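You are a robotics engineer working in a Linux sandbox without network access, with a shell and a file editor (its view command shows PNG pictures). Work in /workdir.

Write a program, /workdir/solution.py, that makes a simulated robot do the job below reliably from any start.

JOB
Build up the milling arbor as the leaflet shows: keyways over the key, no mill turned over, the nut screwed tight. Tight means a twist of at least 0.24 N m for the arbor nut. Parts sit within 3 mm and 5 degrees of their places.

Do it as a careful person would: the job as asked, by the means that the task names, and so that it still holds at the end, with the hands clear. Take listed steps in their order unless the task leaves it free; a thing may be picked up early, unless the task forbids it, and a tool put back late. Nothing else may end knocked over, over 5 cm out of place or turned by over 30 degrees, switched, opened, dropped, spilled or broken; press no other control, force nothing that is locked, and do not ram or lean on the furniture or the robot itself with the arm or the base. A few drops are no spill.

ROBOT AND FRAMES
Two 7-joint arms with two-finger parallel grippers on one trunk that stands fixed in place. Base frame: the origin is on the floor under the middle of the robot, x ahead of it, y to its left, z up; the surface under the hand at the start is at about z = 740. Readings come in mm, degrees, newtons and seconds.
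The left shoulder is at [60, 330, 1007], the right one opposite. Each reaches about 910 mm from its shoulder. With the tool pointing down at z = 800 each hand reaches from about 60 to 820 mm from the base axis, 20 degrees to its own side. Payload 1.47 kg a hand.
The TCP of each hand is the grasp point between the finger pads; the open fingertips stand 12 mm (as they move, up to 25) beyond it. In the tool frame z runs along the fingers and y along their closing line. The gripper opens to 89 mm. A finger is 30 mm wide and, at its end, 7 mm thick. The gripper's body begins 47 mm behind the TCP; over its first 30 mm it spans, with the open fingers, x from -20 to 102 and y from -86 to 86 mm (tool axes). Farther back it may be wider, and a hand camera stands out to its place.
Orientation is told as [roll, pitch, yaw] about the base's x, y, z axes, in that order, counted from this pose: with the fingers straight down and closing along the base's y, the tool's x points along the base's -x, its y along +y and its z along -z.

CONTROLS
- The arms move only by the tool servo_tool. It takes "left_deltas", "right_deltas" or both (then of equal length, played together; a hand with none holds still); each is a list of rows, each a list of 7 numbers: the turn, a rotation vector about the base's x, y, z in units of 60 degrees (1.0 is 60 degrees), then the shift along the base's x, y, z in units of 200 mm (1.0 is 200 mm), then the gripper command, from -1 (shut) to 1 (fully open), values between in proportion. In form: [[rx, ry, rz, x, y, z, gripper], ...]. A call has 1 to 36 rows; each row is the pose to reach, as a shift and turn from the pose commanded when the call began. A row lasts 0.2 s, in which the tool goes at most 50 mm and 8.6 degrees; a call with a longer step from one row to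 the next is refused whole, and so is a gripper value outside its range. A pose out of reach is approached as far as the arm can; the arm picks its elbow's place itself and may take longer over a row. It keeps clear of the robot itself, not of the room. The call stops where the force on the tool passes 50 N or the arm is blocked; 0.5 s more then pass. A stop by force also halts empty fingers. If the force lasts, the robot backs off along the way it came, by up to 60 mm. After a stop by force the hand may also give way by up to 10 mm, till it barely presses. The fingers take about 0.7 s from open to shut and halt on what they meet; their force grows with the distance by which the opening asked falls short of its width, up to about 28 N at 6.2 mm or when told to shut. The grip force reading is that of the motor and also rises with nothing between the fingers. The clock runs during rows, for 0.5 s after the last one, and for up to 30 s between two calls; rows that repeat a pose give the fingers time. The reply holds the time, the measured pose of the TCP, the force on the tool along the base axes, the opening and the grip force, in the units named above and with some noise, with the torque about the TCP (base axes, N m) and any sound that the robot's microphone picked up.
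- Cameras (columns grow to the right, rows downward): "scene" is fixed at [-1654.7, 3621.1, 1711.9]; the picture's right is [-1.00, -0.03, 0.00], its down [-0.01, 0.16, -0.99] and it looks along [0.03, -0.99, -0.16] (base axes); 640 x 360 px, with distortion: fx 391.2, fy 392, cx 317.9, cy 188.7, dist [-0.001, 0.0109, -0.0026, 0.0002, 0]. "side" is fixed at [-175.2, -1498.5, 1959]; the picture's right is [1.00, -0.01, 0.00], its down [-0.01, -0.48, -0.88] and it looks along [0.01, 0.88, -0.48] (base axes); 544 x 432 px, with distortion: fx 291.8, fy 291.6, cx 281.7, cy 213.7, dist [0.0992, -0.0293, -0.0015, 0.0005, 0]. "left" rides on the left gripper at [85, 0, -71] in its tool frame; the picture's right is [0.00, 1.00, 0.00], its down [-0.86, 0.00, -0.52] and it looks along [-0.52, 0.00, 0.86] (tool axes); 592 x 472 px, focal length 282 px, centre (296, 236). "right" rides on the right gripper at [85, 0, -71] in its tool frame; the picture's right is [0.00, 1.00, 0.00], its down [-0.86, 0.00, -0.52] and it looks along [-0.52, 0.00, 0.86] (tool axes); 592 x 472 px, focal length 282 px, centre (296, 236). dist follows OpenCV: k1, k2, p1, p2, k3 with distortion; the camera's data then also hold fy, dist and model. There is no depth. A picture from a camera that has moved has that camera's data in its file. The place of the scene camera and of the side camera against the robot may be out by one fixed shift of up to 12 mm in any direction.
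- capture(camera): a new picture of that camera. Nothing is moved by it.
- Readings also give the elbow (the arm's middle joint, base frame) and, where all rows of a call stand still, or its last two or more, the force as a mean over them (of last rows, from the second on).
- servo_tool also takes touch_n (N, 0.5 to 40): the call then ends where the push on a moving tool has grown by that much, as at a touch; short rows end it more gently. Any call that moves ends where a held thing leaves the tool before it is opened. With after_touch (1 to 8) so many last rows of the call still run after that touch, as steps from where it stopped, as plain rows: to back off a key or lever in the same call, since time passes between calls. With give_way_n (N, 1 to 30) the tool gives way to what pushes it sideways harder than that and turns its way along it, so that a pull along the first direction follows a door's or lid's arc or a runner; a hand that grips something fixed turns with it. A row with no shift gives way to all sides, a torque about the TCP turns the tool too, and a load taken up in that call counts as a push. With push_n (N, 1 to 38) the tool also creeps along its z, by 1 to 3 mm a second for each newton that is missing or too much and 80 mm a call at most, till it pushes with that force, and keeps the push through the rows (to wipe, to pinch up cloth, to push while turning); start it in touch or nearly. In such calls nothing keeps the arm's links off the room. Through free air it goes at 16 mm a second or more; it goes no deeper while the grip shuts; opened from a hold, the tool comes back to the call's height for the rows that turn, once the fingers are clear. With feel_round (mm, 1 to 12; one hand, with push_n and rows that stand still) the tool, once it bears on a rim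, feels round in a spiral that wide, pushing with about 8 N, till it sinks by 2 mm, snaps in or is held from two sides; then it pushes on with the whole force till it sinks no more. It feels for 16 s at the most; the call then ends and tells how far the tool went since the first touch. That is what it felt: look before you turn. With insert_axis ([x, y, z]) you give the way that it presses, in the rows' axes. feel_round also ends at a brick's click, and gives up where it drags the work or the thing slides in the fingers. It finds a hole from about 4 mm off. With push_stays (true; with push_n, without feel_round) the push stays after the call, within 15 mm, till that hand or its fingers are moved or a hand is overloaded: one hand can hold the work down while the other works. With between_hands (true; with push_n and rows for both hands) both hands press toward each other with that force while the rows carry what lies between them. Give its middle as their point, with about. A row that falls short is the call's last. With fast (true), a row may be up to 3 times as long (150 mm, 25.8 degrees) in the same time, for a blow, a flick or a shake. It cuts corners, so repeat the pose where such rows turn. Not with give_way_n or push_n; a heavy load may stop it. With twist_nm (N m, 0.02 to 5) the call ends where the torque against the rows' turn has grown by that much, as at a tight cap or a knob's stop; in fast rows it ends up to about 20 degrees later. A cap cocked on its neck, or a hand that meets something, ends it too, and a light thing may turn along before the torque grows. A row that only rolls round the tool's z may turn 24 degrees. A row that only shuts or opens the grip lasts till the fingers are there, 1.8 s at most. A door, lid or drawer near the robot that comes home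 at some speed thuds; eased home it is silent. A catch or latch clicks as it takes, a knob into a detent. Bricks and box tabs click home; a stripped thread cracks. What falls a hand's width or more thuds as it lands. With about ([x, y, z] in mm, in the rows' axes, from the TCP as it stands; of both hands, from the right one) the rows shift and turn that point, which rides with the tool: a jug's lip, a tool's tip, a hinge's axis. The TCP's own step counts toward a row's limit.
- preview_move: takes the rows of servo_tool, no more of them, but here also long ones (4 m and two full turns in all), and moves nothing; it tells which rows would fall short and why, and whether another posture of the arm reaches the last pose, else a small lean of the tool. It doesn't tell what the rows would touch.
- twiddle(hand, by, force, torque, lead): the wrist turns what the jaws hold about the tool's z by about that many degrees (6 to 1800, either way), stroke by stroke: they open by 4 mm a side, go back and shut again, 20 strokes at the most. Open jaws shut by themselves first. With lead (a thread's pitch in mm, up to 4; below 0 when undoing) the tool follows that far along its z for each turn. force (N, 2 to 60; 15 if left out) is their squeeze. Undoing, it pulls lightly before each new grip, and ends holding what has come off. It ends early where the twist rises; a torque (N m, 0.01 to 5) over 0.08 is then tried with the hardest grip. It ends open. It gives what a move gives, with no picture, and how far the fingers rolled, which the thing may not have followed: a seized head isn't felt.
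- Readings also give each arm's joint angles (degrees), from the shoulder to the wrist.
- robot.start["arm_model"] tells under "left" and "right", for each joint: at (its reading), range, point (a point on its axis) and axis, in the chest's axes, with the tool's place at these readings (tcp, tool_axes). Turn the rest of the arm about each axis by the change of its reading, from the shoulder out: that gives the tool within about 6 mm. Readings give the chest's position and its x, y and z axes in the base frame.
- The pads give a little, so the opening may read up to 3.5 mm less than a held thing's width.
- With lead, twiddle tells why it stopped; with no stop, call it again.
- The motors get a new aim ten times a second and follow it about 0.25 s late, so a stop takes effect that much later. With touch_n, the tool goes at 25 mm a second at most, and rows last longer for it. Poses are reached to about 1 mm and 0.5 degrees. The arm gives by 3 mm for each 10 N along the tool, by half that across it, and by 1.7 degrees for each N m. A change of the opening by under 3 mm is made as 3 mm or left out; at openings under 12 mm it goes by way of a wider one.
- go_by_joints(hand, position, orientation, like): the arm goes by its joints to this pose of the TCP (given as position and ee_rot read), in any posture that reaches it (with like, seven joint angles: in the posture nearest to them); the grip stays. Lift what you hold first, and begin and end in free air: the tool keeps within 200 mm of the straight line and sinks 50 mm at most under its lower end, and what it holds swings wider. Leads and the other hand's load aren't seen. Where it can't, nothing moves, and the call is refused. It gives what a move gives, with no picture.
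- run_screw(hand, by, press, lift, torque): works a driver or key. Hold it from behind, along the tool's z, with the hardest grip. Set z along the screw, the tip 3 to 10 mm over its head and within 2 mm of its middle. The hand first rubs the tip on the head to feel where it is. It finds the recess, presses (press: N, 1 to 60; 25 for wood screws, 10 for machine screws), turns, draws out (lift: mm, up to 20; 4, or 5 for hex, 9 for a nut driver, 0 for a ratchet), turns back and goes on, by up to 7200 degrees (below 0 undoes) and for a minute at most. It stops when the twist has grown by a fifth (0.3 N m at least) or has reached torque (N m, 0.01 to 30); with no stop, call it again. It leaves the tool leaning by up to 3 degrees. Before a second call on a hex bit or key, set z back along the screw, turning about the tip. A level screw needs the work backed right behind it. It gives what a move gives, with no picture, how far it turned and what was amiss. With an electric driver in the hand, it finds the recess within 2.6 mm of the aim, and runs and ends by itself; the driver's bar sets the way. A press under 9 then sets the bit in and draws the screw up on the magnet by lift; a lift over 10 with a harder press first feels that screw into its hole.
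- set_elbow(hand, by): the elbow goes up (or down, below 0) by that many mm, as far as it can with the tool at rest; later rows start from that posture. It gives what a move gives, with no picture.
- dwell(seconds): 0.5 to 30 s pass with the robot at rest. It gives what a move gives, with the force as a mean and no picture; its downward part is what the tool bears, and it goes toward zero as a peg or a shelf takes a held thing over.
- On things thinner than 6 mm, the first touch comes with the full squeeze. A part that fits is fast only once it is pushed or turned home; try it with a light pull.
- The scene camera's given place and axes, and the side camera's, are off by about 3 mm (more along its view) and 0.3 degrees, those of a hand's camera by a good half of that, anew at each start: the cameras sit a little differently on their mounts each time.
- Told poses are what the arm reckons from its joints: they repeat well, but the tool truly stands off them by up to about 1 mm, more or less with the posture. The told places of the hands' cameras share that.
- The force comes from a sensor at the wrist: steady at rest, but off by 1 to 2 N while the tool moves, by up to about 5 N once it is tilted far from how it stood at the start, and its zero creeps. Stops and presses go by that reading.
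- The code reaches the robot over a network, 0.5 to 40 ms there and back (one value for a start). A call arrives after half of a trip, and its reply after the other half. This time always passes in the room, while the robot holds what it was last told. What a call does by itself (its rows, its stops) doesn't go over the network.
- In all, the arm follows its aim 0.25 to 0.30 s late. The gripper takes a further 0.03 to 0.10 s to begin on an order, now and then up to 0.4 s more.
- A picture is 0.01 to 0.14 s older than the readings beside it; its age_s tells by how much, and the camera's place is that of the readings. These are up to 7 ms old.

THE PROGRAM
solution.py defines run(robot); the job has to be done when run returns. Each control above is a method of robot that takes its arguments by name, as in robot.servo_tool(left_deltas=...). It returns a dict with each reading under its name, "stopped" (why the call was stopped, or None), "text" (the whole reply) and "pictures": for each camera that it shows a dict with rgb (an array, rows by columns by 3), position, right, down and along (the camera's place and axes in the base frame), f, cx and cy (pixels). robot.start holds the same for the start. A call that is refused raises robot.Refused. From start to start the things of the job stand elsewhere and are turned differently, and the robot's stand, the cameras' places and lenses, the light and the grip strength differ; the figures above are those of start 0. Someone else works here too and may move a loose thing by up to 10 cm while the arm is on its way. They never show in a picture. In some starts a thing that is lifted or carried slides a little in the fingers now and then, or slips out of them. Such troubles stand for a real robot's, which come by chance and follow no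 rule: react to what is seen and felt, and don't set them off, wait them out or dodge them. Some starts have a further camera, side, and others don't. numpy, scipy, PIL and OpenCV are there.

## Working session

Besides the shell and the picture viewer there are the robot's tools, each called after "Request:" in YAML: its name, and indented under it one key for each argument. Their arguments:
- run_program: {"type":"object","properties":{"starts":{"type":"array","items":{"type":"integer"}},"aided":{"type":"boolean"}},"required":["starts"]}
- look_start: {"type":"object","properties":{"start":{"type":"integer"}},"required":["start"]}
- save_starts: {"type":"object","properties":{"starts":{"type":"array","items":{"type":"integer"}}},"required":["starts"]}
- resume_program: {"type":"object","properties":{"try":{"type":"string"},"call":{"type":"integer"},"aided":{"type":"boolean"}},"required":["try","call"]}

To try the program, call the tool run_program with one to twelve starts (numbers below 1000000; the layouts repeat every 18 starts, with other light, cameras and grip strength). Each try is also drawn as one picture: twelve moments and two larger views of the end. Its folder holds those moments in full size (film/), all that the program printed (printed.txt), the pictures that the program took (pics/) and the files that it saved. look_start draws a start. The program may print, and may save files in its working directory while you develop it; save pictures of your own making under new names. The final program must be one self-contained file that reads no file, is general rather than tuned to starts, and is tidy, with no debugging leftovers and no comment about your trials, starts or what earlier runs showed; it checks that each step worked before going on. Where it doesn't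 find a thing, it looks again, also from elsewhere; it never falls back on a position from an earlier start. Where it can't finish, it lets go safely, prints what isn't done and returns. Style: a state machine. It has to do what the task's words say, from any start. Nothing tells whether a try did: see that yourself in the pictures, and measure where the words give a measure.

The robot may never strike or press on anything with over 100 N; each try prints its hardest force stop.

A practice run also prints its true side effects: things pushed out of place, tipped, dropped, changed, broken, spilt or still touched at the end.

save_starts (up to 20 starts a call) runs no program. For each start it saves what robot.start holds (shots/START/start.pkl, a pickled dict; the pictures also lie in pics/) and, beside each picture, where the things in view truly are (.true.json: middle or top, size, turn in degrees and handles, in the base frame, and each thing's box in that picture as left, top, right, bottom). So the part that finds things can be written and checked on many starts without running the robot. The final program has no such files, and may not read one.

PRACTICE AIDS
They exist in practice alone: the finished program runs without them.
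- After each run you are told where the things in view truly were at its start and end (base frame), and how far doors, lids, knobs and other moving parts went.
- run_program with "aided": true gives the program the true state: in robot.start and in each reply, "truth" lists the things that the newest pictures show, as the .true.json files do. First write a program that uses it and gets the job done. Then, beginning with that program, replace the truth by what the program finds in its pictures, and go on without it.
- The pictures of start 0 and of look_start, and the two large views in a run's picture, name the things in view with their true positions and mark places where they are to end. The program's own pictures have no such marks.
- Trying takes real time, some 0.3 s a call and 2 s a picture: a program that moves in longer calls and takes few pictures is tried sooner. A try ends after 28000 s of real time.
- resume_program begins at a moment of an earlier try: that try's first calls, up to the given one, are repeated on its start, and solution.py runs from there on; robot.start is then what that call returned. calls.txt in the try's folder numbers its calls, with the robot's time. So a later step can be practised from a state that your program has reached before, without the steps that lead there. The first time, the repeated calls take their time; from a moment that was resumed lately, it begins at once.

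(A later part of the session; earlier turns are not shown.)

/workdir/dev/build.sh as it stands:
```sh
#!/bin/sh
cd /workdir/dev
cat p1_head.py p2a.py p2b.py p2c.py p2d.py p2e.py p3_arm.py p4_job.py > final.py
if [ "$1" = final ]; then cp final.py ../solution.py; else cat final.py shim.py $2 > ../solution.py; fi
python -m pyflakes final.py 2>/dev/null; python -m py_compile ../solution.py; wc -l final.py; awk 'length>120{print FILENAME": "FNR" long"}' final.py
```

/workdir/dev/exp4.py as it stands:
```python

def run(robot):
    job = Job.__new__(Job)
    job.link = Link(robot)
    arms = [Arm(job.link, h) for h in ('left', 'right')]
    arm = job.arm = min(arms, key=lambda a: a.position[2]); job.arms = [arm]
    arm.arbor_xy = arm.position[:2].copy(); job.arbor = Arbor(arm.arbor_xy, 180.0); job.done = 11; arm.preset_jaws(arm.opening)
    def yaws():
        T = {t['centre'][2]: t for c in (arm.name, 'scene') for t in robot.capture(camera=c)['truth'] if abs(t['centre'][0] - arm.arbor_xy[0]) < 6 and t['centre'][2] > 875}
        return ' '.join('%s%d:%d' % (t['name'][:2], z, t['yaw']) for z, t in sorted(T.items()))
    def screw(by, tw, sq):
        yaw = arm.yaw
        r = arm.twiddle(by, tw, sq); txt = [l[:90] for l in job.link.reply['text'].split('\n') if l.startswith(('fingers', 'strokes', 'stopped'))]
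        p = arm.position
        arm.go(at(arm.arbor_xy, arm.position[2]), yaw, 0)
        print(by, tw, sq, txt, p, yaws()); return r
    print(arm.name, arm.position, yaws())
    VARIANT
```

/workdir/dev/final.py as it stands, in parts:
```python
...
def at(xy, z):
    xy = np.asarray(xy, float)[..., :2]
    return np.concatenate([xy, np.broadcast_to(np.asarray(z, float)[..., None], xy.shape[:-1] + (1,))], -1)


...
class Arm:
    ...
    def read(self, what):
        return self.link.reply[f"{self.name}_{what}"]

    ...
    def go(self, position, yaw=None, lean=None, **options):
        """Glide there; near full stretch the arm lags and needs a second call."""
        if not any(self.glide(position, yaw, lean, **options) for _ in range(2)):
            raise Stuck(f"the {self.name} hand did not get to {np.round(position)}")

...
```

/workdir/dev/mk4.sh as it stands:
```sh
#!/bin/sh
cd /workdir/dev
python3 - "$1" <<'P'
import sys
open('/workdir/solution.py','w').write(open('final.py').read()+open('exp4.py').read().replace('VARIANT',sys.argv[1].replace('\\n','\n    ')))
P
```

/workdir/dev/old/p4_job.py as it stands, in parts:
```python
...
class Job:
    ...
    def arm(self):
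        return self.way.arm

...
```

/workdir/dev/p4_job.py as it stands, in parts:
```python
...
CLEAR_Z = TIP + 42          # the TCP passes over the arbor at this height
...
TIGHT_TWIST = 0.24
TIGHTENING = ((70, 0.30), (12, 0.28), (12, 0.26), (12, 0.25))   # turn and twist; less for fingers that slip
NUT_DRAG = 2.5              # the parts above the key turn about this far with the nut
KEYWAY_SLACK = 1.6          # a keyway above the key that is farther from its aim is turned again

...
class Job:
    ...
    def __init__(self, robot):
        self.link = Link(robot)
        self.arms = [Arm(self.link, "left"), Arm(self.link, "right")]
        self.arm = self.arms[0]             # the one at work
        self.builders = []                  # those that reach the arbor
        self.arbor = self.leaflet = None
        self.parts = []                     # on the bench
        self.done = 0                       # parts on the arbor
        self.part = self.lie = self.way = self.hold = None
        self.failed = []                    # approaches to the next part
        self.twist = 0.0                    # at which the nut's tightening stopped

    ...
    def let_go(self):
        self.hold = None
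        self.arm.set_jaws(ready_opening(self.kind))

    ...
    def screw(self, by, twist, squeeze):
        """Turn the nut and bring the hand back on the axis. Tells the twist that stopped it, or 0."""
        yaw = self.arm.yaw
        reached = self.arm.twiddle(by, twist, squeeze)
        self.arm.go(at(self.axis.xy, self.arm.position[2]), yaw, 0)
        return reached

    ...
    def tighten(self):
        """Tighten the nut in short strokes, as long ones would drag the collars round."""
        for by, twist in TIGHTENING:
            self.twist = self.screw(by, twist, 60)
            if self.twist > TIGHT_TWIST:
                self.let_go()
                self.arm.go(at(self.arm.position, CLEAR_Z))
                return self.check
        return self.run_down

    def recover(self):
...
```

Request:
resume_program:
  try: "037_start1027"
  call: 358
  aided: true

```text
start 1027: the program crashed; ended at 865 s after 0 calls; force stops 0; side effects: none; picture: runs/039_start1027/film.png
truly, at the start (base frame, mm): long collar middle [416.0, 366.0, 748.0], turned -177.0 degrees; side mill middle [661.0, 299.0, 745.0], turned 5.0 degrees; short collar middle [673.0, 152.0, 744.0], turned 144.0 degrees; slab mill middle [554.0, -4.0, 750.0], turned 71.0 degrees; short collar middle [745.0, 490.0, 744.0], turned -146.0 degrees; side mill middle [723.0, 64.0, 745.0], turned -137.0 degrees; long collar middle [734.0, 369.0, 748.0], turned 96.0 degrees; angle mill middle [462.0, 210.0, 745.0], turned 37.0 degrees; short collar middle [555.0, 270.0, 744.0], turned 25.0 degrees; running bush middle [647.0, 49.0, 751.0], turned 76.0 degrees; long collar middle [642.0, 447.0, 748.0], turned 102.0 degrees; arbor nut middle [470.0, 485.0, 747.0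], turned -131.0 degrees
truly, at the end (base frame, mm): side mill middle [590.0, 150.0, 807.0], turned -92.0 degrees; slab mill middle [590.0, 150.0, 831.0], turned -90.0 degrees; side mill middle [590.0, 150.0, 855.0], turned -92.0 degrees; long collar middle [590.0, 150.0, 926.0], turned -92.0 degrees; angle mill middle [590.0, 150.0, 881.0], turned -92.0 degrees; running bush middle [590.0, 150.0, 907.0], turned -92.0 degrees; arbor nut middle [590.0, 150.0, 941.0], turned -40.0 degrees; leaflet middle [872.0, 226.0, 873.0], turned -90.0 degrees; cover nut middle [570.0, -530.0, 747.0], turned 90.0 degrees; wear plate middle [560.0, -660.0, 759.0], turned -90.0 degrees; cover nut middle [640.0, -530.0, 747.0], turned 90.0 degrees; plate rest middle [560.0, -660.0, 748.0], turned -90.0 degrees
Traceback (most recent call last):
  File "solution.py", line 1535
    print([l[:120] for l in robot.start["text"].split("
                                                      ^
SyntaxError: unterminated string literal (detected at line 1535)
```

Request:
resume_program:
  try: "037_start1027"
  call: 364
  aided: true

```text
start 1027: the program crashed; ended at 886 s after 0 calls; force stops 0; side effects: none; picture: runs/040_start1027/film.png
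truly, at the start (base frame, mm): long collar middle [416.0, 366.0, 748.0], turned -177.0 degrees; side mill middle [661.0, 299.0, 745.0], turned 5.0 degrees; short collar middle [673.0, 152.0, 744.0], turned 144.0 degrees; slab mill middle [554.0, -4.0, 750.0], turned 71.0 degrees; short collar middle [745.0, 490.0, 744.0], turned -146.0 degrees; side mill middle [723.0, 64.0, 745.0], turned -137.0 degrees; long collar middle [734.0, 369.0, 748.0], turned 96.0 degrees; angle mill middle [462.0, 210.0, 745.0], turned 37.0 degrees; short collar middle [555.0, 270.0, 744.0], turned 25.0 degrees; running bush middle [647.0, 49.0, 751.0], turned 76.0 degrees; long collar middle [642.0, 447.0, 748.0], turned 102.0 degrees; arbor nut middle [470.0, 485.0, 747.0], turned -131.0 degrees
truly, at the end (base frame, mm): side mill middle [590.0, 150.0, 807.0], turned -92.0 degrees; slab mill middle [590.0, 150.0, 831.0], turned -90.0 degrees; side mill middle [590.0, 150.0, 855.0], turned -93.0 degrees; long collar middle [590.0, 150.0, 926.0], turned -94.0 degrees; angle mill middle [590.0, 150.0, 881.0], turned -93.0 degrees; running bush middle [590.0, 150.0, 907.0], turned -94.0 degrees; arbor nut middle [590.0, 150.0, 941.0], turned -42.0 degrees; leaflet middle [872.0, 226.0, 873.0], turned -90.0 degrees; cover nut middle [570.0, -530.0, 747.0], turned 90.0 degrees; wear plate middle [560.0, -660.0, 759.0], turned -90.0 degrees; cover nut middle [640.0, -530.0, 747.0], turned 90.0 degrees; plate rest middle [560.0, -660.0, 748.0], turned -90.0 degrees
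Traceback (most recent call last):
  File "solution.py", line 1535
    print([l[:120] for l in robot.start["text"].split("
                                                      ^
SyntaxError: unterminated string literal (detected at line 1535)
```

```bash
cd /workdir; dev/mk4.sh 'print([l[:160] for l in robot.start["text"].splitlines() if not l.startswith(("right", "chest", "truth", "left_joint", "left_elbow"))], robot.start["stopped"])\narm.go(at(arm.arbor_xy, arm.position[2]), 147, 0)\nfor a in ((12,.28,60),(12,.26,60),(30,.26,60),(30,.28,60)): screw(*a)'; tail -3 solution.py; python3 -m py_compile solution.py
```

```text
    print([l[:160] for l in robot.start["text"].splitlines() if not l.startswith(("right", "chest", "truth", "left_joint", "left_elbow"))], robot.start["stopped"])
    arm.go(at(arm.arbor_xy, arm.position[2]), 147, 0)
    for a in ((12,.28,60),(12,.26,60),(30,.26,60),(30,.28,60)): screw(*a)
```

Request:
resume_program:
  try: "037_start1027"
  call: 358
  aided: true

```text
start 1027: the program ran to its end; ended at 925 s after 19 calls; force stops 0; side effects: none; picture: runs/041_start1027/film.png
truly, at the start (base frame, mm): long collar middle [416.0, 366.0, 748.0], turned -177.0 degrees; side mill middle [661.0, 299.0, 745.0], turned 5.0 degrees; short collar middle [673.0, 152.0, 744.0], turned 144.0 degrees; slab mill middle [554.0, -4.0, 750.0], turned 71.0 degrees; short collar middle [745.0, 490.0, 744.0], turned -146.0 degrees; side mill middle [723.0, 64.0, 745.0], turned -137.0 degrees; long collar middle [734.0, 369.0, 748.0], turned 96.0 degrees; angle mill middle [462.0, 210.0, 745.0], turned 37.0 degrees; short collar middle [555.0, 270.0, 744.0], turned 25.0 degrees; running bush middle [647.0, 49.0, 751.0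], turned 76.0 degrees; long collar middle [642.0, 447.0, 748.0], turned 102.0 degrees; arbor nut middle [470.0, 485.0, 747.0], turned -131.0 degrees
truly, at the end (base frame, mm): side mill middle [590.0, 150.0, 807.0], turned -92.0 degrees; slab mill middle [590.0, 150.0, 831.0], turned -90.0 degrees; side mill middle [590.0, 150.0, 855.0], turned -92.0 degrees; long collar middle [590.0, 150.0, 926.0], turned -93.0 degrees; angle mill middle [590.0, 150.0, 881.0], turned -92.0 degrees; running bush middle [590.0, 150.0, 907.0], turned -93.0 degrees; arbor nut middle [590.0, 150.0, 941.0], turned -39.0 degrees; leaflet middle [872.0, 226.0, 873.0], turned -90.0 degrees; cover nut middle [570.0, -530.0, 747.0], turned 90.0 degrees; wear plate middle [560.0, -660.0, 759.0], turned -90.0 degrees; cover nut middle [640.0, -530.0, 747.0], turned 90.0 degrees; plate rest middle [560.0, -660.0, 748.0], turned -90.0 degrees
left [590.  150.1 958.3] an881:-92 ru907:-92 lo926:-92 ar941:-40
['time_s: 865.0', 'left_position: [590.0, 150.1, 958.3]', 'left_ee_rot: [-0.1, -0.1, 118.2]', 'left_force: [0.4, -0.7, -0.1]', 'left_mean force: [0.36, -0.72, -0.11]', 'left_wrist_torque: [0.12, 0.06, 0.0]', 'left_gripper_width: 47.6', 'left_finger_force: 0.0', 'fingers rolled: 70.0', 'strokes: 2'] None
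12 0.28 60 ['fingers rolled: 1.0', 'strokes: 2', 'stopped: the twist at the wrist rose to the torque asked for'] [590.3 150.3 958.6] an881:-92 ru907:-93 lo926:-92 ar941:-41
12 0.26 60 ['fingers rolled: 12.0', 'strokes: 2'] [590.4 150.2 958.5] an881:-92 ru907:-93 lo926:-93 ar941:-39
30 0.26 60 ['fingers rolled: 1.0', 'strokes: 2', 'stopped: the twist at the wrist rose to the torque asked for'] [590.4 150.2 958.3] an881:-92 ru907:-93 lo926:-93 ar941:-39
30 0.28 60 ['fingers rolled: 2.0', 'strokes: 2', 'stopped: the twist at the wrist rose to the torque asked for'] [590.6 149.9 958.2] an881:-92 ru907:-93 lo926:-93 ar941:-39
```

```bash
cd /workdir; dev/mk4.sh 'arm.set_jaws(0); arm.set_jaws(0); t0 = arm.read("wrist_torque")[2]\nfor k in range(18):\n    arm.shift(np.zeros(3), turn=-4); a = arm.read("wrist_torque")[2]; job.link.call("dwell", seconds=1.5); print(round(arm.yaw), "%.3f %.3f" % (a - t0, arm.read("wrist_torque")[2] - t0), yaws()[-22:])'; python3 -m py_compile solution.py
```

```text
(no output)
```

Request:
resume_program:
  try: "037_start1027"
  call: 357
  aided: true

```text
start 1027: the program ran to its end; ended at 911 s after 76 calls; force stops 0; side effects: ga nut is still touched; picture: runs/042_start1027/film.png
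truly, at the start (base frame, mm): long collar middle [416.0, 366.0, 748.0], turned -177.0 degrees; side mill middle [661.0, 299.0, 745.0], turned 5.0 degrees; short collar middle [673.0, 152.0, 744.0], turned 144.0 degrees; slab mill middle [554.0, -4.0, 750.0], turned 71.0 degrees; short collar middle [745.0, 490.0, 744.0], turned -146.0 degrees; side mill middle [723.0, 64.0, 745.0], turned -137.0 degrees; long collar middle [734.0, 369.0, 748.0], turned 96.0 degrees; angle mill middle [462.0, 210.0, 745.0], turned 37.0 degrees; short collar middle [555.0, 270.0, 744.0], turned 25.0 degrees; running bush middle [647.0, 49.0, 751.0], turned 76.0 degrees; long collar middle [642.0, 447.0, 748.0], turned 102.0 degrees; arbor nut middle [470.0, 485.0, 747.0], turned -131.0 degrees
truly, at the end (base frame, mm): side mill middle [590.0, 150.0, 807.0], turned -92.0 degrees; slab mill middle [590.0, 150.0, 831.0], turned -90.0 degrees; side mill middle [590.0, 150.0, 855.0], turned -92.0 degrees; long collar middle [590.0, 150.0, 926.0], turned -98.0 degrees; angle mill middle [590.0, 150.0, 881.0], turned -93.0 degrees; running bush middle [590.0, 150.0, 907.0], turned -97.0 degrees; arbor nut middle [590.0, 150.0, 941.0], turned -39.0 degrees; leaflet middle [872.0, 226.0, 873.0], turned -90.0 degrees; cover nut middle [570.0, -530.0, 747.0], turned 90.0 degrees; wear plate middle [560.0, -660.0, 759.0], turned -90.0 degrees; cover nut middle [640.0, -530.0, 747.0], turned 90.0 degrees; plate rest middle [560.0, -660.0, 748.0], turned -90.0 degrees
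left [589.8 150.3 958.8] an881:-88 ru907:-87 lo926:-87 ar941:7
157 0.030 0.000 :-88 lo926:-87 ar941:3
153 0.040 0.020 -88 lo926:-87 ar941:-1
149 0.020 0.000 -89 lo926:-88 ar941:-5
145 0.040 -0.010 -89 lo926:-89 ar941:-9
141 0.070 0.020 90 lo926:-90 ar941:-13
137 0.080 0.020 91 lo926:-90 ar941:-17
133 0.100 0.060 91 lo926:-91 ar941:-21
129 0.100 0.090 92 lo926:-92 ar941:-25
125 0.110 0.050 93 lo926:-93 ar941:-27
121 0.090 0.080 94 lo926:-94 ar941:-28
117 0.120 -0.010 94 lo926:-94 ar941:-31
113 0.100 -0.040 95 lo926:-95 ar941:-33
109 0.200 0.130 95 lo926:-96 ar941:-36
105 0.200 0.120 96 lo926:-96 ar941:-37
101 0.120 0.060 96 lo926:-97 ar941:-37
97 0.180 0.090 97 lo926:-97 ar941:-38
93 0.180 0.130 97 lo926:-98 ar941:-38
89 0.180 0.060 97 lo926:-98 ar941:-39
```

```bash
cd /workdir; sed -i "s/print(by, tw, sq, txt, p, yaws()); return r/print(by, tw, ' '.join(txt).replace('the twist at the wrist rose to the torque asked for','T').replace('fingers ',''), yaws()[-20:]); return r/" dev/exp4.py; dev/mk4.sh 'for t in (.12,.12,.16,.16,.2,.2,.24,.24,.24,.27,.27,.3,.3,.24,.33,.24): screw(40, t, 60)'; python3 -m py_compile solution.py
```

```text
(no output)
```

Request:
resume_program:
  try: "037_start1027"
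  call: 357
  aided: true

```text
start 1027: the program ran to its end; ended at 1069 s after 66 calls; force stops 0; side effects: none; picture: runs/043_start1027/film.png
truly, at the start (base frame, mm): long collar middle [416.0, 366.0, 748.0], turned -177.0 degrees; side mill middle [661.0, 299.0, 745.0], turned 5.0 degrees; short collar middle [673.0, 152.0, 744.0], turned 144.0 degrees; slab mill middle [554.0, -4.0, 750.0], turned 71.0 degrees; short collar middle [745.0, 490.0, 744.0], turned -146.0 degrees; side mill middle [723.0, 64.0, 745.0], turned -137.0 degrees; long collar middle [734.0, 369.0, 748.0], turned 96.0 degrees; angle mill middle [462.0, 210.0, 745.0], turned 37.0 degrees; short collar middle [555.0, 270.0, 744.0], turned 25.0 degrees; running bush middle [647.0, 49.0, 751.0], turned 76.0 degrees; long collar middle [642.0, 447.0, 748.0], turned 102.0 degrees; arbor nut middle [470.0, 485.0, 747.0], turned -131.0 degrees
truly, at the end (base frame, mm): side mill middle [590.0, 150.0, 807.0], turned -92.0 degrees; slab mill middle [590.0, 150.0, 831.0], turned -89.0 degrees; side mill middle [590.0, 150.0, 855.0], turned -92.0 degrees; long collar middle [590.0, 150.0, 926.0], turned -98.0 degrees; angle mill middle [590.0, 150.0, 881.0], turned -94.0 degrees; running bush middle [590.0, 150.0, 907.0], turned -97.0 degrees; arbor nut middle [590.0, 150.0, 941.0], turned -42.0 degrees; leaflet middle [872.0, 226.0, 873.0], turned -90.0 degrees; cover nut middle [570.0, -530.0, 747.0], turned 90.0 degrees; wear plate middle [560.0, -660.0, 759.0], turned -90.0 degrees; cover nut middle [640.0, -530.0, 747.0], turned 90.0 degrees; plate rest middle [560.0, -660.0, 748.0], turned -90.0 degrees
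left [589.8 150.3 958.8] an881:-88 ru907:-87 lo926:-87 ar941:7
40 0.12 rolled: 2.0 strokes: 2 stopped: T 8 lo926:-87 ar941:-9
40 0.12 rolled: 1.0 strokes: 2 stopped: T  lo926:-87 ar941:-12
40 0.16 rolled: 1.0 strokes: 2 stopped: T  lo926:-87 ar941:-19
40 0.16 rolled: 2.0 strokes: 2 stopped: T  lo926:-87 ar941:-24
40 0.2 rolled: 1.0 strokes: 2 stopped: T  lo926:-88 ar941:-30
40 0.2 rolled: 1.0 strokes: 2 stopped: T  lo926:-88 ar941:-32
40 0.24 rolled: 2.0 strokes: 2 stopped: T  lo926:-88 ar941:-34
40 0.24 rolled: 1.0 strokes: 2 stopped: T  lo926:-87 ar941:-33
40 0.24 rolled: 1.0 strokes: 2 stopped: T  lo926:-87 ar941:-33
40 0.27 rolled: 21.0 strokes: 2 stopped: T  lo926:-89 ar941:-40
40 0.27 rolled: 40.0 strokes: 1  lo926:-92 ar941:-42
40 0.3 rolled: 2.0 strokes: 2 stopped: T  lo926:-92 ar941:-40
40 0.3 rolled: 40.0 strokes: 1  lo926:-94 ar941:-42
40 0.24 rolled: 40.0 strokes: 2  lo926:-96 ar941:-41
40 0.33 rolled: 17.0 strokes: 2 stopped: T  lo926:-97 ar941:-41
40 0.24 rolled: 40.0 strokes: 1  lo926:-98 ar941:-42
```

```bash
cd /workdir; for s in 037_start1026 037_start1032 036_start1013; do echo -n "$s: "; grep twiddle runs/$s/calls.txt | awk '{printf "%s@%s ", $1,$2}'; echo; done; dev/mk4.sh 'for a in ((40,.16),(30,.2),(25,.24),(25,.3),(15,.26)): screw(*a, 60)\nprint("--")\nfor a in ((40,.5),(40,.5)): screw(*a, 60)'; python3 -m py_compile solution.py
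```

```text
037_start1026: 375@734.7 377@788.1 379@842.1 381@856.0 383@874.0 
037_start1032: 358@716.0 361@769.3 364@824.6 367@843.8 369@861.4 
036_start1013: 410@777.0 412@832.0 414@893.3 416@913.0 418@930.6 
```

Request:
resume_program:
  try: "037_start1027"
  call: 357
  aided: true

```text
start 1027: the program ran to its end; ended at 932 s after 30 calls; force stops 0; side effects: none; picture: runs/044_start1027/film.png
truly, at the start (base frame, mm): long collar middle [416.0, 366.0, 748.0], turned -177.0 degrees; side mill middle [661.0, 299.0, 745.0], turned 5.0 degrees; short collar middle [673.0, 152.0, 744.0], turned 144.0 degrees; slab mill middle [554.0, -4.0, 750.0], turned 71.0 degrees; short collar middle [745.0, 490.0, 744.0], turned -146.0 degrees; side mill middle [723.0, 64.0, 745.0], turned -137.0 degrees; long collar middle [734.0, 369.0, 748.0], turned 96.0 degrees; angle mill middle [462.0, 210.0, 745.0], turned 37.0 degrees; short collar middle [555.0, 270.0, 744.0], turned 25.0 degrees; running bush middle [647.0, 49.0, 751.0], turned 76.0 degrees; long collar middle [642.0, 447.0, 748.0], turned 102.0 degrees; arbor nut middle [470.0, 485.0, 747.0], turned -131.0 degrees
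truly, at the end (base frame, mm): side mill middle [590.0, 150.0, 807.0], turned -92.0 degrees; slab mill middle [590.0, 150.0, 831.0], turned -90.0 degrees; side mill middle [590.0, 150.0, 855.0], turned -93.0 degrees; long collar middle [590.0, 150.0, 926.0], turned -94.0 degrees; angle mill middle [590.0, 150.0, 881.0], turned -93.0 degrees; running bush middle [590.0, 150.0, 907.0], turned -94.0 degrees; arbor nut middle [590.0, 150.0, 941.0], turned -44.0 degrees; leaflet middle [872.0, 226.0, 873.0], turned -90.0 degrees; cover nut middle [570.0, -530.0, 747.0], turned 90.0 degrees; wear plate middle [560.0, -660.0, 759.0], turned -90.0 degrees; cover nut middle [640.0, -530.0, 747.0], turned 90.0 degrees; plate rest middle [560.0, -660.0, 748.0], turned -90.0 degrees
left [589.8 150.3 958.8] an881:-88 ru907:-87 lo926:-87 ar941:7
40 0.16 rolled: 11.0 strokes: 2 stopped: T  lo926:-87 ar941:-20
30 0.2 rolled: 1.0 strokes: 2 stopped: T  lo926:-87 ar941:-26
25 0.24 rolled: 1.0 strokes: 2 stopped: T  lo926:-88 ar941:-30
25 0.3 rolled: 25.0 strokes: 2  lo926:-90 ar941:-40
15 0.26 rolled: 15.0 strokes: 1  lo926:-91 ar941:-41
--
40 0.5 rolled: 40.0 strokes: 1  lo926:-93 ar941:-43
40 0.5 rolled: 40.0 strokes: 1  lo926:-94 ar941:-44
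```

Request:
resume_program:
  try: "035_start1002"
  call: 417
  aided: true

```text
start 1002: the program ran to its end; ended at 1015 s after 30 calls; force stops 0; side effects: none; picture: runs/045_start1002/film.png
truly, at the start (base frame, mm): long collar middle [654.0, 338.0, 748.0], turned -99.0 degrees; side mill middle [555.0, 66.0, 745.0], turned 17.0 degrees; short collar middle [713.0, 228.0, 744.0], turned -14.0 degrees; slab mill middle [709.0, -7.0, 750.0], turned 151.0 degrees; short collar middle [709.0, 311.0, 744.0], turned -177.0 degrees; side mill middle [505.0, -216.0, 745.0], turned 178.0 degrees; long collar middle [499.0, 255.0, 748.0], turned 11.0 degrees; angle mill middle [561.0, -121.0, 745.0], turned -16.0 degrees; short collar middle [478.0, 365.0, 744.0], turned -143.0 degrees; running bush middle [691.0, -243.0, 751.0], turned 69.0 degrees; long collar middle [679.0, 415.0, 748.0], turned -142.0 degrees; arbor nut middle [607.0, 255.0, 747.0], turned -99.0 degrees
truly, at the end (base frame, mm): side mill middle [640.0, 100.0, 855.0], turned -94.0 degrees; slab mill middle [640.0, 100.0, 831.0], turned -90.0 degrees; side mill middle [640.0, 100.0, 807.0], turned -89.0 degrees; angle mill middle [640.0, 100.0, 881.0], turned -93.0 degrees; running bush middle [640.0, 100.0, 907.0], turned -94.0 degrees; long collar middle [640.0, 100.0, 926.0], turned -95.0 degrees; arbor nut middle [640.0, 100.0, 941.0], turned -17.0 degrees; leaflet middle [956.0, 223.0, 873.0], turned -90.0 degrees; cover nut middle [620.0, -580.0, 747.0], turned 90.0 degrees
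left [640.  100.2 961.3] an881:-89 sh891:-89 ru907:-89 lo926:-90 ar941:48
40 0.16 rolled: 27.0 strokes: 2 stopped: T 90 lo926:-91 ar941:9
30 0.2 rolled: 1.0 strokes: 2 stopped: T 90 lo926:-91 ar941:0
25 0.24 rolled: 16.0 strokes: 2 stopped: T 2 lo926:-93 ar941:-9
25 0.3 rolled: 1.0 strokes: 2 stopped: T  lo926:-93 ar941:-13
15 0.26 rolled: 1.0 strokes: 2 stopped: T  lo926:-93 ar941:-13
--
40 0.5 rolled: 40.0 strokes: 1  lo926:-94 ar941:-16
40 0.5 rolled: 40.0 strokes: 1  lo926:-95 ar941:-17
```

Request:
resume_program:
  try: "036_start1022"
  call: 485
  aided: true

```text
start 1022: the program ran to its end; ended at 1132 s after 30 calls; force stops 0; side effects: none; picture: runs/046_start1022/film.png
truly, at the start (base frame, mm): long collar middle [713.0, 281.0, 748.0], turned 139.0 degrees; side mill middle [556.0, -431.0, 745.0], turned -22.0 degrees; short collar middle [730.0, 131.0, 744.0], turned -30.0 degrees; slab mill middle [717.0, -412.0, 750.0], turned -163.0 degrees; short collar middle [671.0, 19.0, 744.0], turned -101.0 degrees; side mill middle [376.0, -250.0, 745.0], turned 108.0 degrees; long collar middle [688.0, -44.0, 748.0], turned 172.0 degrees; angle mill middle [596.0, -221.0, 745.0], turned -99.0 degrees; short collar middle [588.0, 65.0, 744.0], turned 36.0 degrees; running bush middle [500.0, -181.0, 751.0], turned -36.0 degrees; long collar middle [378.0, 244.0, 748.0], turned 39.0 degrees; arbor nut middle [468.0, -31.0, 747.0], turned -152.0 degrees
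truly, at the end (base frame, mm): side mill middle [590.0, -50.0, 855.0], turned -92.0 degrees; slab mill middle [590.0, -50.0, 831.0], turned -93.0 degrees; side mill middle [590.0, -50.0, 807.0], turned -93.0 degrees; long collar middle [590.0, -50.0, 926.0], turned -92.0 degrees; angle mill middle [590.0, -50.0, 881.0], turned -94.0 degrees; running bush middle [590.0, -50.0, 907.0], turned -94.0 degrees; arbor nut middle [590.0, -50.0, 941.0], turned -151.0 degrees; leaflet middle [874.0, -6.0, 873.0], turned -91.0 degrees
left [590.2 -50.1 960.9] an881:-91 ru907:-89 lo926:-87 ar941:-92
40 0.16 rolled: 27.0 strokes: 2 stopped: T lo926:-88 ar941:-128
30 0.2 rolled: 1.0 strokes: 2 stopped: T lo926:-89 ar941:-134
25 0.24 rolled: 1.0 strokes: 2 stopped: T lo926:-89 ar941:-139
25 0.3 rolled: 1.0 strokes: 2 stopped: T lo926:-89 ar941:-145
15 0.26 rolled: 1.0 strokes: 2 stopped: T lo926:-89 ar941:-145
--
40 0.5 rolled: 40.0 strokes: 1 lo926:-91 ar941:-150
40 0.5 rolled: 40.0 strokes: 1 lo926:-92 ar941:-151
```

```bash
cd /workdir; python3 - <<'E'
p='dev/p4_job.py'
s=open(p).read()
def sub(a,b):
    global s
    assert s.count(a)==1,(a,s.count(a))
    s=s.replace(a,b)
sub("TIGHTENING = ((70, 0.30), (12, 0.28), (12, 0.26), (12, 0.25))   # turn and twist; less for fingers that slip\n",
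    "TIGHTENING = ((45, 0.16), (30, 0.20), (25, 0.25), (22, 0.30))   # greatest turn and twist of each stroke\n")
sub("NUT_DRAG = 2.5 ","NUT_DRAG = 3.0 ")
sub("KEYWAY_SLACK = 1.6 ","KEYWAY_SLACK = 1.5 ")
sub('''        """Tighten the nut in short strokes, as long ones would drag the collars round."""
        for by, twist in TIGHTENING:
            self.twist = self.screw(by, twist, 60)
            if self.twist > TIGHT_TWIST:
                self.let_go()
                self.arm.go(at(self.arm.position, CLEAR_Z))
                return self.check
        return self.run_down
''','''        """Tighten the nut in short strokes of rising twist, as long ones would drag the collars round."""
        self.twist = max(self.screw(by, twist, 60) for by, twist in TIGHTENING)
        if self.twist <= TIGHT_TWIST:
            return self.run_down
        self.let_go()
        self.arm.go(at(self.arm.position, CLEAR_Z))
        return self.check
''')
sub("# at which the nut's tightening stopped","# the greatest that the nut has withstood")
open(p,'w').write(s)
E
dev/build.sh final; cmp solution.py dev/final.py && md5sum solution.py; tail -4 solution.py; grep -n "TIGHTENING\|NUT_DRAG =\|KEYWAY_SLACK =" solution.py
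```

```text
1516 final.py
96b69afb2b81aa4a0e53155e07b11d86  solution.py


def run(robot):
    Job(robot).run()
927:TIGHTENING = ((45, 0.16), (30, 0.20), (25, 0.25), (22, 0.30))   # greatest turn and twist of each stroke
928:NUT_DRAG = 3.0              # the parts above the key turn about this far with the nut
929:KEYWAY_SLACK = 1.5          # a keyway above the key that is farther from its aim is turned again
1475:        self.twist = max(self.screw(by, twist, 60) for by, twist in TIGHTENING)
```

Request:
run_program:
  starts: [1036,1037,1038,1039,1040,1041,1042,1043,1044,1045,1046,1047]
  aided: false

```text
start 1036: the program ran to its end; ended at 967 s after 433 calls; force stops 0; side effects: none; picture: runs/047_start1036/film.png
truly, at the start (base frame, mm): long collar middle [546.0, 414.0, 748.0], turned -55.0 degrees; side mill middle [664.0, 183.0, 745.0], turned 18.0 degrees; short collar middle [633.0, 328.0, 744.0], turned 70.0 degrees; slab mill middle [632.0, -271.0, 750.0], turned -13.0 degrees; short collar middle [541.0, 311.0, 744.0], turned -18.0 degrees; side mill middle [570.0, -116.0, 745.0], turned -67.0 degrees; long collar middle [639.0, 483.0, 748.0], turned -126.0 degrees; angle mill middle [653.0, -154.0, 745.0], turned -164.0 degrees; short collar middle [682.0, 110.0, 744.0], turned 119.0 degrees; running bush middle [770.0, -150.0, 751.0], turned 3.0 degrees; long collar middle [446.0, 237.0, 748.0], turned 47.0 degrees; arbor nut middle [554.0, 206.0, 747.0], turned 7.0 degrees
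truly, at the end (base frame, mm): side mill middle [590.0, 100.0, 855.0], turned -91.0 degrees; slab mill middle [590.0, 100.0, 831.0], turned -90.0 degrees; side mill middle [590.0, 100.0, 807.0], turned -90.0 degrees; long collar middle [590.0, 100.0, 926.0], turned -90.0 degrees; angle mill middle [590.0, 100.0, 881.0], turned -91.0 degrees; short collar middle [590.0, 100.0, 891.0], turned -89.0 degrees; running bush middle [590.0, 100.0, 907.0], turned -89.0 degrees; arbor nut middle [590.0, 100.0, 941.0], turned 14.0 degrees; cover nut middle [570.0, -580.0, 747.0], turned 90.0 degrees
long collar: it is not where it was seen
slab mill: it is not where it was seen
The arbor is built up and its nut is tightened with 0.30 N m.

start 1037: the program ran to its end; ended at 973 s after 428 calls; force stops 0; side effects: none; picture: runs/047_start1037/film.png
truly, at the start (base frame, mm): long collar middle [686.0, 9.0, 748.0], turned -53.0 degrees; side mill middle [766.0, -61.0, 745.0], turned -63.0 degrees; short collar middle [587.0, 460.0, 744.0], turned 24.0 degrees; slab mill middle [629.0, -174.0, 750.0], turned -69.0 degrees; short collar middle [692.0, 351.0, 744.0], turned 123.0 degrees; side mill middle [559.0, -304.0, 745.0], turned -26.0 degrees; long collar middle [562.0, 151.0, 748.0], turned -125.0 degrees; angle mill middle [613.0, -8.0, 745.0], turned -8.0 degrees; short collar middle [600.0, 297.0, 744.0], turned 107.0 degrees; running bush middle [405.0, -88.0, 751.0], turned 160.0 degrees; long collar middle [628.0, 230.0, 748.0], turned -139.0 degrees; arbor nut middle [597.0, 370.0, 747.0], turned -88.0 degrees
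truly, at the end (base frame, mm): side mill middle [640.0, 100.0, 855.0], turned -90.0 degrees; short collar middle [640.0, 100.0, 891.0], turned -87.0 degrees; slab mill middle [640.0, 100.0, 831.0], turned -89.0 degrees; side mill middle [640.0, 100.0, 807.0], turned -90.0 degrees; long collar middle [640.0, 100.0, 926.0], turned -90.0 degrees; angle mill middle [640.0, 100.0, 881.0], turned -91.0 degrees; running bush middle [640.0, 100.0, 907.0], turned -88.0 degrees; arbor nut middle [640.0, 100.0, 941.0], turned 1.0 degrees; cover nut middle [620.0, -580.0, 747.0], turned 90.0 degrees
short collar: the fingers did not get it
The arbor is built up and its nut is tightened with 0.30 N m.

start 1038: the program ran to its end; ended at 888 s after 379 calls; force stops 0; side effects: none; picture: runs/047_start1038/film.png
truly, at the start (base frame, mm): long collar middle [654.0, 338.0, 748.0], turned -99.0 degrees; side mill middle [555.0, 66.0, 745.0], turned 17.0 degrees; short collar middle [713.0, 228.0, 744.0], turned -14.0 degrees; slab mill middle [709.0, -7.0, 750.0], turned 151.0 degrees; short collar middle [709.0, 311.0, 744.0], turned -177.0 degrees; side mill middle [505.0, -216.0, 745.0], turned 178.0 degrees; long collar middle [499.0, 255.0, 748.0], turned 11.0 degrees; angle mill middle [561.0, -121.0, 745.0], turned -16.0 degrees; short collar middle [478.0, 364.0, 744.0], turned -143.0 degrees; running bush middle [691.0, -243.0, 751.0], turned 69.0 degrees; long collar middle [679.0, 415.0, 748.0], turned -142.0 degrees; arbor nut middle [607.0, 255.0, 747.0], turned -100.0 degrees
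truly, at the end (base frame, mm): side mill middle [640.0, 100.0, 855.0], turned -90.0 degrees; slab mill middle [640.0, 100.0, 831.0], turned -92.0 degrees; side mill middle [640.0, 100.0, 807.0], turned -88.0 degrees; angle mill middle [640.0, 100.0, 881.0], turned -91.0 degrees; running bush middle [640.0, 100.0, 907.0], turned -89.0 degrees; long collar middle [640.0, 100.0, 926.0], turned -90.0 degrees; arbor nut middle [640.0, 100.0, 941.0], turned -10.0 degrees; cover nut middle [620.0, -580.0, 747.0], turned 90.0 degrees
The arbor is built up and its nut is tightened with 0.30 N m.

start 1039: the program ran to its end; ended at 926 s after 591 calls; force stops 0; side effects: none; picture: runs/047_start1039/film.png
truly, at the start (base frame, mm): long collar middle [417.0, 57.0, 748.0], turned -11.0 degrees; side mill middle [483.0, -52.0, 745.0], turned -145.0 degrees; short collar middle [634.0, 313.0, 744.0], turned 46.0 degrees; slab mill middle [477.0, 171.0, 750.0], turned -156.0 degrees; short collar middle [488.0, 246.0, 744.0], turned 70.0 degrees; side mill middle [686.0, -167.0, 745.0], turned -155.0 degrees; long collar middle [674.0, 122.0, 748.0], turned -10.0 degrees; angle mill middle [620.0, -86.0, 745.0], turned -173.0 degrees; short collar middle [444.0, 508.0, 744.0], turned 93.0 degrees; running bush middle [522.0, 87.0, 751.0], turned -158.0 degrees; long collar middle [591.0, 483.0, 748.0], turned 70.0 degrees; arbor nut middle [565.0, 394.0, 747.0], turned -6.0 degrees
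truly, at the end (base frame, mm): long collar middle [871.0, -51.0, 754.0], turned -20.0 degrees; side mill middle [590.0, 150.0, 807.0], turned -91.0 degrees; slab mill middle [590.0, 150.0, 831.0], turned -92.0 degrees; side mill middle [590.0, 150.0, 855.0], turned -88.0 degrees; angle mill middle [590.0, 150.0, 881.0], turned -90.0 degrees; running bush middle [590.0, 150.0, 907.0], turned -88.0 degrees; arbor nut middle [565.0, 394.0, 747.0], turned -6.0 degrees; cover nut middle [570.0, -530.0, 747.0], turned 90.0 degrees; wear plate middle [560.0, -660.0, 759.0], turned -90.0 degrees; cover nut middle [640.0, -530.0, 747.0], turned 90.0 degrees; plate rest middle [560.0, -660.0, 748.0], turned -90.0 degrees
long collar: the left hand lost its load
slab mill: the left hand lost its load
short collar: the left hand lost its load
Not done: long collar, arbor nut

start 1040: the program ran to its end; ended at 1202 s after 646 calls; force stops 0; side effects: none; picture: runs/047_start1040/film.png
truly, at the start (base frame, mm): long collar middle [713.0, 281.0, 748.0], turned 139.0 degrees; side mill middle [556.0, -431.0, 745.0], turned -22.0 degrees; short collar middle [730.0, 131.0, 744.0], turned -30.0 degrees; slab mill middle [717.0, -412.0, 750.0], turned -163.0 degrees; short collar middle [671.0, 19.0, 744.0], turned -101.0 degrees; side mill middle [376.0, -250.0, 745.0], turned 108.0 degrees; long collar middle [688.0, -44.0, 748.0], turned 172.0 degrees; angle mill middle [596.0, -221.0, 745.0], turned -99.0 degrees; short collar middle [588.0, 65.0, 744.0], turned 36.0 degrees; running bush middle [500.0, -181.0, 751.0], turned -36.0 degrees; long collar middle [378.0, 244.0, 748.0], turned 39.0 degrees; arbor nut middle [468.0, -31.0,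 747.0], turned -152.0 degrees
truly, at the end (base frame, mm): side mill middle [590.0, -50.0, 855.0], turned -91.0 degrees; side mill middle [590.0, -50.0, 807.0], turned -87.0 degrees; long collar middle [647.0, -62.0, 748.0], turned 170.0 degrees; angle mill middle [590.0, -50.0, 881.0], turned -92.0 degrees; running bush middle [590.0, -50.0, 907.0], turned -86.0 degrees; arbor nut middle [468.0, -31.0, 747.0], turned -152.0 degrees
side mill: the right hand lost its load
long collar: the left hand lost its load
long collar: the right hand lost its load
long collar: the right hand lost its load
long collar: the fingers have no room beside it
long collar: no hand gets at it
long collar: the fingers have no room beside it
long collar: no hand gets at it
long collar: the fingers have no room beside it
long collar: no hand gets at it
long collar: the fingers have no room beside it
long collar: no hand gets at it
long collar: the fingers have no room beside it
long collar: no hand gets at it
long collar: the fingers have no room beside it
long collar: no hand gets at it
long collar: the fingers have no room beside it
long collar: no hand gets at it
long collar: the fingers have no room beside it
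long collar: no hand gets at it
long collar: the fingers have no room beside it
long collar: no hand gets at it
long collar: the fingers have no room beside it
long collar: no hand gets at it
long collar: the fingers have no room beside it
long collar: no hand gets at it
long collar: the fingers have no room beside it
long collar: no hand gets at it
Not done: long collar, arbor nut

start 1041: the program ran to its end; ended at 1240 s after 596 calls; force stops 0; side effects: none; picture: runs/047_start1041/film.png
truly, at the start (base frame, mm): long collar middle [357.0, 216.0, 748.0], turned -130.0 degrees; side mill middle [437.0, 176.0, 745.0], turned 3.0 degrees; short collar middle [465.0, 43.0, 744.0], turned 1.0 degrees; slab mill middle [668.0, 37.0, 750.0], turned 88.0 degrees; short collar middle [585.0, 367.0, 744.0], turned -93.0 degrees; side mill middle [702.0, -45.0, 745.0], turned -28.0 degrees; long collar middle [587.0, 118.0, 748.0], turned -157.0 degrees; angle mill middle [418.0, -86.0, 745.0], turned -29.0 degrees; short collar middle [587.0, -147.0, 744.0], turned 71.0 degrees; running bush middle [639.0, -351.0, 751.0], turned -26.0 degrees; long collar middle [641.0, 148.0, 748.0], turned 103.0 degrees; arbor nut middle [728.0, 64.0, 747.0], turned -49.0 degrees
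truly, at the end (base frame, mm): long collar middle [590.0, 0.0, 926.0], turned -92.0 degrees; side mill middle [590.0, 0.0, 807.0], turned -92.0 degrees; slab mill middle [590.0, 0.0, 831.0], turned -91.0 degrees; short collar middle [590.0, 0.0, 891.0], turned -90.0 degrees; side mill middle [590.0, 0.0, 855.0], turned -92.0 degrees; angle mill middle [590.0, 0.0, 881.0], turned -93.0 degrees; running bush middle [590.0, 0.0, 907.0], turned 89.0 degrees; arbor nut middle [590.0, 0.0, 941.0], turned 76.0 degrees
long collar: the left hand lost its load
long collar: the left hand lost its load
short collar: the left hand lost its load
short collar: it has shifted in the fingers
short collar: it has shifted in the fingers
short collar: it has shifted in the fingers
running bush: the right hand lost its load
running bush: the right hand lost its load
The arbor is built up and its nut is tightened with 0.25 N m.

start 1042: the program ran to its end; ended at 1062 s after 490 calls; force stops 0; side effects: none; picture: runs/047_start1042/film.png
truly, at the start (base frame, mm): long collar middle [669.0, 93.0, 748.0], turned -130.0 degrees; side mill middle [459.0, 74.0, 745.0], turned 93.0 degrees; short collar middle [752.0, 246.0, 744.0], turned -46.0 degrees; slab mill middle [569.0, 23.0, 750.0], turned 88.0 degrees; short collar middle [615.0, 419.0, 744.0], turned -96.0 degrees; side mill middle [653.0, -132.0, 745.0], turned 7.0 degrees; long collar middle [675.0, 176.0, 748.0], turned -85.0 degrees; angle mill middle [749.0, 132.0, 745.0], turned -60.0 degrees; short collar middle [457.0, 251.0, 744.0], turned 47.0 degrees; running bush middle [684.0, -240.0, 751.0], turned 31.0 degrees; long collar middle [638.0, 306.0, 748.0], turned -149.0 degrees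; arbor nut middle [460.0, 376.0, 747.0], turned 23.0 degrees
truly, at the end (base frame, mm): side mill middle [590.0, 150.0, 807.0], turned -89.0 degrees; slab mill middle [590.0, 150.0, 831.0], turned -89.0 degrees; side mill middle [590.0, 150.0, 855.0], turned -92.0 degrees; long collar middle [590.0, 150.0, 926.0], turned -92.0 degrees; angle mill middle [590.0, 150.0, 881.0], turned -93.0 degrees; running bush middle [590.0, 150.0, 907.0], turned -91.0 degrees; arbor nut middle [590.0, 150.0, 941.0], turned 115.0 degrees; cover nut middle [570.0, -530.0, 747.0], turned 90.0 degrees; wear plate middle [560.0, -660.0, 759.0], turned -90.0 degrees; cover nut middle [640.0, -530.0, 747.0], turned 90.0 degrees; plate rest middle [560.0, -660.0, 748.0], turned -90.0 degrees
side mill: it does not go down the arbor
angle mill: the fingers did not get it
The arbor is built up and its nut is tightened with 0.25 N m.

start 1043: the program ran to its end; ended at 995 s after 424 calls; force stops 0; side effects: none; picture: runs/047_start1043/film.png
truly, at the start (base frame, mm): long collar middle [537.0, 103.0, 748.0], turned 119.0 degrees; side mill middle [644.0, 37.0, 745.0], turned -159.0 degrees; short collar middle [790.0, -47.0, 744.0], turned 155.0 degrees; slab mill middle [520.0, -126.0, 750.0], turned 125.0 degrees; short collar middle [704.0, -38.0, 744.0], turned -31.0 degrees; side mill middle [761.0, -262.0, 745.0], turned -134.0 degrees; long collar middle [596.0, 301.0, 748.0], turned -117.0 degrees; angle mill middle [499.0, -357.0, 745.0], turned 92.0 degrees; short collar middle [516.0, -14.0, 744.0], turned 18.0 degrees; running bush middle [593.0, -227.0, 751.0], turned -3.0 degrees; long collar middle [666.0, 111.0, 748.0], turned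 -150.0 degrees; arbor nut middle [485.0, 121.0, 747.0], turned 89.0 degrees
truly, at the end (base frame, mm): long collar middle [640.0, -100.0, 926.0], turned -88.0 degrees; angle mill middle [640.0, -100.0, 881.0], turned -91.0 degrees; running bush middle [640.0, -100.0, 907.0], turned -87.0 degrees; arbor nut middle [640.0, -100.0, 941.0], turned -134.0 degrees
The arbor is built up and its nut is tightened with 0.30 N m.

start 1044: the program ran to its end; ended at 1032 s after 475 calls; force stops 0; side effects: none; picture: runs/047_start1044/film.png
truly, at the start (base frame, mm): long collar middle [702.0, 177.0, 748.0], turned 25.0 degrees; side mill middle [718.0, -255.0, 745.0], turned -160.0 degrees; short collar middle [436.0, 152.0, 744.0], turned 65.0 degrees; slab mill middle [446.0, -62.0, 750.0], turned 153.0 degrees; short collar middle [498.0, 34.0, 744.0], turned -45.0 degrees; side mill middle [731.0, -168.0, 745.0], turned 152.0 degrees; long collar middle [507.0, 94.0, 748.0], turned -115.0 degrees; angle mill middle [652.0, -143.0, 745.0], turned -175.0 degrees; short collar middle [723.0, 7.0, 744.0], turned -46.0 degrees; running bush middle [644.0, -421.0, 751.0], turned -14.0 degrees; long collar middle [771.0, 322.0, 748.0], turned -4.0 degrees; arbor nut middle [602.0, 191.0, 747.0], turned -124.0 degrees
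truly, at the end (base frame, mm): side mill middle [590.0, 0.0, 807.0], turned -91.0 degrees; slab mill middle [590.0, 0.0, 831.0], turned -90.0 degrees; side mill middle [590.0, 0.0, 855.0], turned -93.0 degrees; angle mill middle [590.0, 0.0, 881.0], turned -93.0 degrees; running bush middle [590.0, 0.0, 907.0], turned -89.0 degrees; long collar middle [590.0, 0.0, 926.0], turned 88.0 degrees; arbor nut middle [590.0, 0.0, 941.0], turned -49.0 degrees
angle mill: the right hand lost its load
angle mill: the right hand lost its load
long collar: the left hand lost its load
The arbor is built up and its nut is tightened with 0.25 N m.

start 1045: the program ran to its end; ended at 871 s after 367 calls; force stops 0; side effects: none; picture: runs/047_start1045/film.png
truly, at the start (base frame, mm): long collar middle [416.0, 366.0, 748.0], turned -177.0 degrees; side mill middle [661.0, 299.0, 745.0], turned 5.0 degrees; short collar middle [673.0, 152.0, 744.0], turned 144.0 degrees; slab mill middle [554.0, -4.0, 750.0], turned 71.0 degrees; short collar middle [745.0, 490.0, 744.0], turned -146.0 degrees; side mill middle [723.0, 64.0, 745.0], turned -137.0 degrees; long collar middle [734.0, 369.0, 748.0], turned 96.0 degrees; angle mill middle [462.0, 210.0, 745.0], turned 37.0 degrees; short collar middle [555.0, 270.0, 744.0], turned 25.0 degrees; running bush middle [647.0, 49.0, 751.0], turned 76.0 degrees; long collar middle [642.0, 447.0, 748.0], turned 102.0 degrees; arbor nut middle [470.0, 485.0, 747.0], turned -131.0 degrees
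truly, at the end (base frame, mm): side mill middle [590.0, 150.0, 807.0], turned -89.0 degrees; short collar middle [590.0, 150.0, 891.0], turned -91.0 degrees; slab mill middle [590.0, 150.0, 831.0], turned -93.0 degrees; side mill middle [590.0, 150.0, 855.0], turned -91.0 degrees; long collar middle [590.0, 150.0, 926.0], turned -90.0 degrees; angle mill middle [590.0, 150.0, 881.0], turned -91.0 degrees; running bush middle [590.0, 150.0, 907.0], turned -89.0 degrees; arbor nut middle [590.0, 150.0, 941.0], turned 133.0 degrees; cover nut middle [570.0, -530.0, 747.0], turned 90.0 degrees; wear plate middle [560.0, -660.0, 759.0], turned -90.0 degrees; cover nut middle [640.0, -530.0, 747.0], turned 90.0 degrees; plate rest middle [560.0, -660.0, 748.0], turned -90.0 degrees
The arbor is built up and its nut is tightened with 0.25 N m.

start 1046: the program ran to its end; ended at 961 s after 400 calls; force stops 0; side effects: none; picture: runs/047_start1046/film.png
truly, at the start (base frame, mm): long collar middle [707.0, 311.0, 748.0], turned 37.0 degrees; side mill middle [714.0, -61.0, 745.0], turned 100.0 degrees; short collar middle [482.0, 69.0, 744.0], turned -128.0 degrees; slab mill middle [449.0, -3.0, 750.0], turned 52.0 degrees; short collar middle [386.0, 48.0, 744.0], turned 143.0 degrees; side mill middle [694.0, -401.0, 745.0], turned -85.0 degrees; long collar middle [714.0, 125.0, 748.0], turned 0.0 degrees; angle mill middle [516.0, -120.0, 745.0], turned -150.0 degrees; short collar middle [781.0, 256.0, 744.0], turned -17.0 degrees; running bush middle [545.0, -411.0, 751.0], turned -23.0 degrees; long collar middle [490.0, 352.0, 748.0], turned 96.0 degrees; arbor nut middle [622.0, 185.0, 747.0], turned -147.0 degrees
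truly, at the end (base frame, mm): side mill middle [590.0, 0.0, 855.0], turned -92.0 degrees; slab mill middle [590.0, 0.0, 831.0], turned -92.0 degrees; side mill middle [590.0, 0.0, 807.0], turned -89.0 degrees; long collar middle [590.0, 0.0, 794.0], turned -89.0 degrees; angle mill middle [590.0, 0.0, 881.0], turned -92.0 degrees; short collar middle [590.0, 0.0, 891.0], turned -90.0 degrees; running bush middle [590.0, 0.0, 907.0], turned -90.0 degrees; long collar middle [590.0, 0.0, 926.0], turned -91.0 degrees; arbor nut middle [590.0, 0.0, 941.0], turned -72.0 degrees
The arbor is built up and its nut is tightened with 0.25 N m.

start 1047: the program ran to its end; ended at 1100 s after 514 calls; force stops 0; side effects: none; picture: runs/047_start1047/film.png
truly, at the start (base frame, mm): long collar middle [455.0, -117.0, 748.0], turned 117.0 degrees; side mill middle [768.0, -408.0, 745.0], turned 84.0 degrees; short collar middle [738.0, 166.0, 744.0], turned -20.0 degrees; slab mill middle [591.0, -330.0, 750.0], turned 48.0 degrees; short collar middle [544.0, 223.0, 744.0], turned -20.0 degrees; side mill middle [431.0, -366.0, 745.0], turned 50.0 degrees; long collar middle [544.0, 292.0, 748.0], turned 110.0 degrees; angle mill middle [487.0, -238.0, 745.0], turned 92.0 degrees; short collar middle [708.0, -60.0, 744.0], turned 151.0 degrees; running bush middle [611.0, -227.0, 751.0], turned 160.0 degrees; long collar middle [452.0, 91.0, 748.0], turned -94.0 degrees; arbor nut middle [671.0, 303.0, 747.0], turned -65.0 degrees
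truly, at the end (base frame, mm): side mill middle [590.0, -50.0, 855.0], turned -90.0 degrees; slab mill middle [590.0, -50.0, 831.0], turned -90.0 degrees; side mill middle [590.0, -50.0, 807.0], turned -87.0 degrees; long collar middle [590.0, -50.0, 926.0], turned -86.0 degrees; angle mill middle [590.0, -50.0, 881.0], turned -92.0 degrees; running bush middle [590.0, -50.0, 907.0], turned -89.0 degrees; arbor nut middle [590.0, -50.0, 941.0], turned -56.0 degrees
side mill: the right hand lost its load
slab mill: it is not where it was seen
running bush: the right hand lost its load
arbor nut: the left hand lost its load
arbor nut: the left hand lost its load
The arbor is built up and its nut is tightened with 0.30 N m.
```

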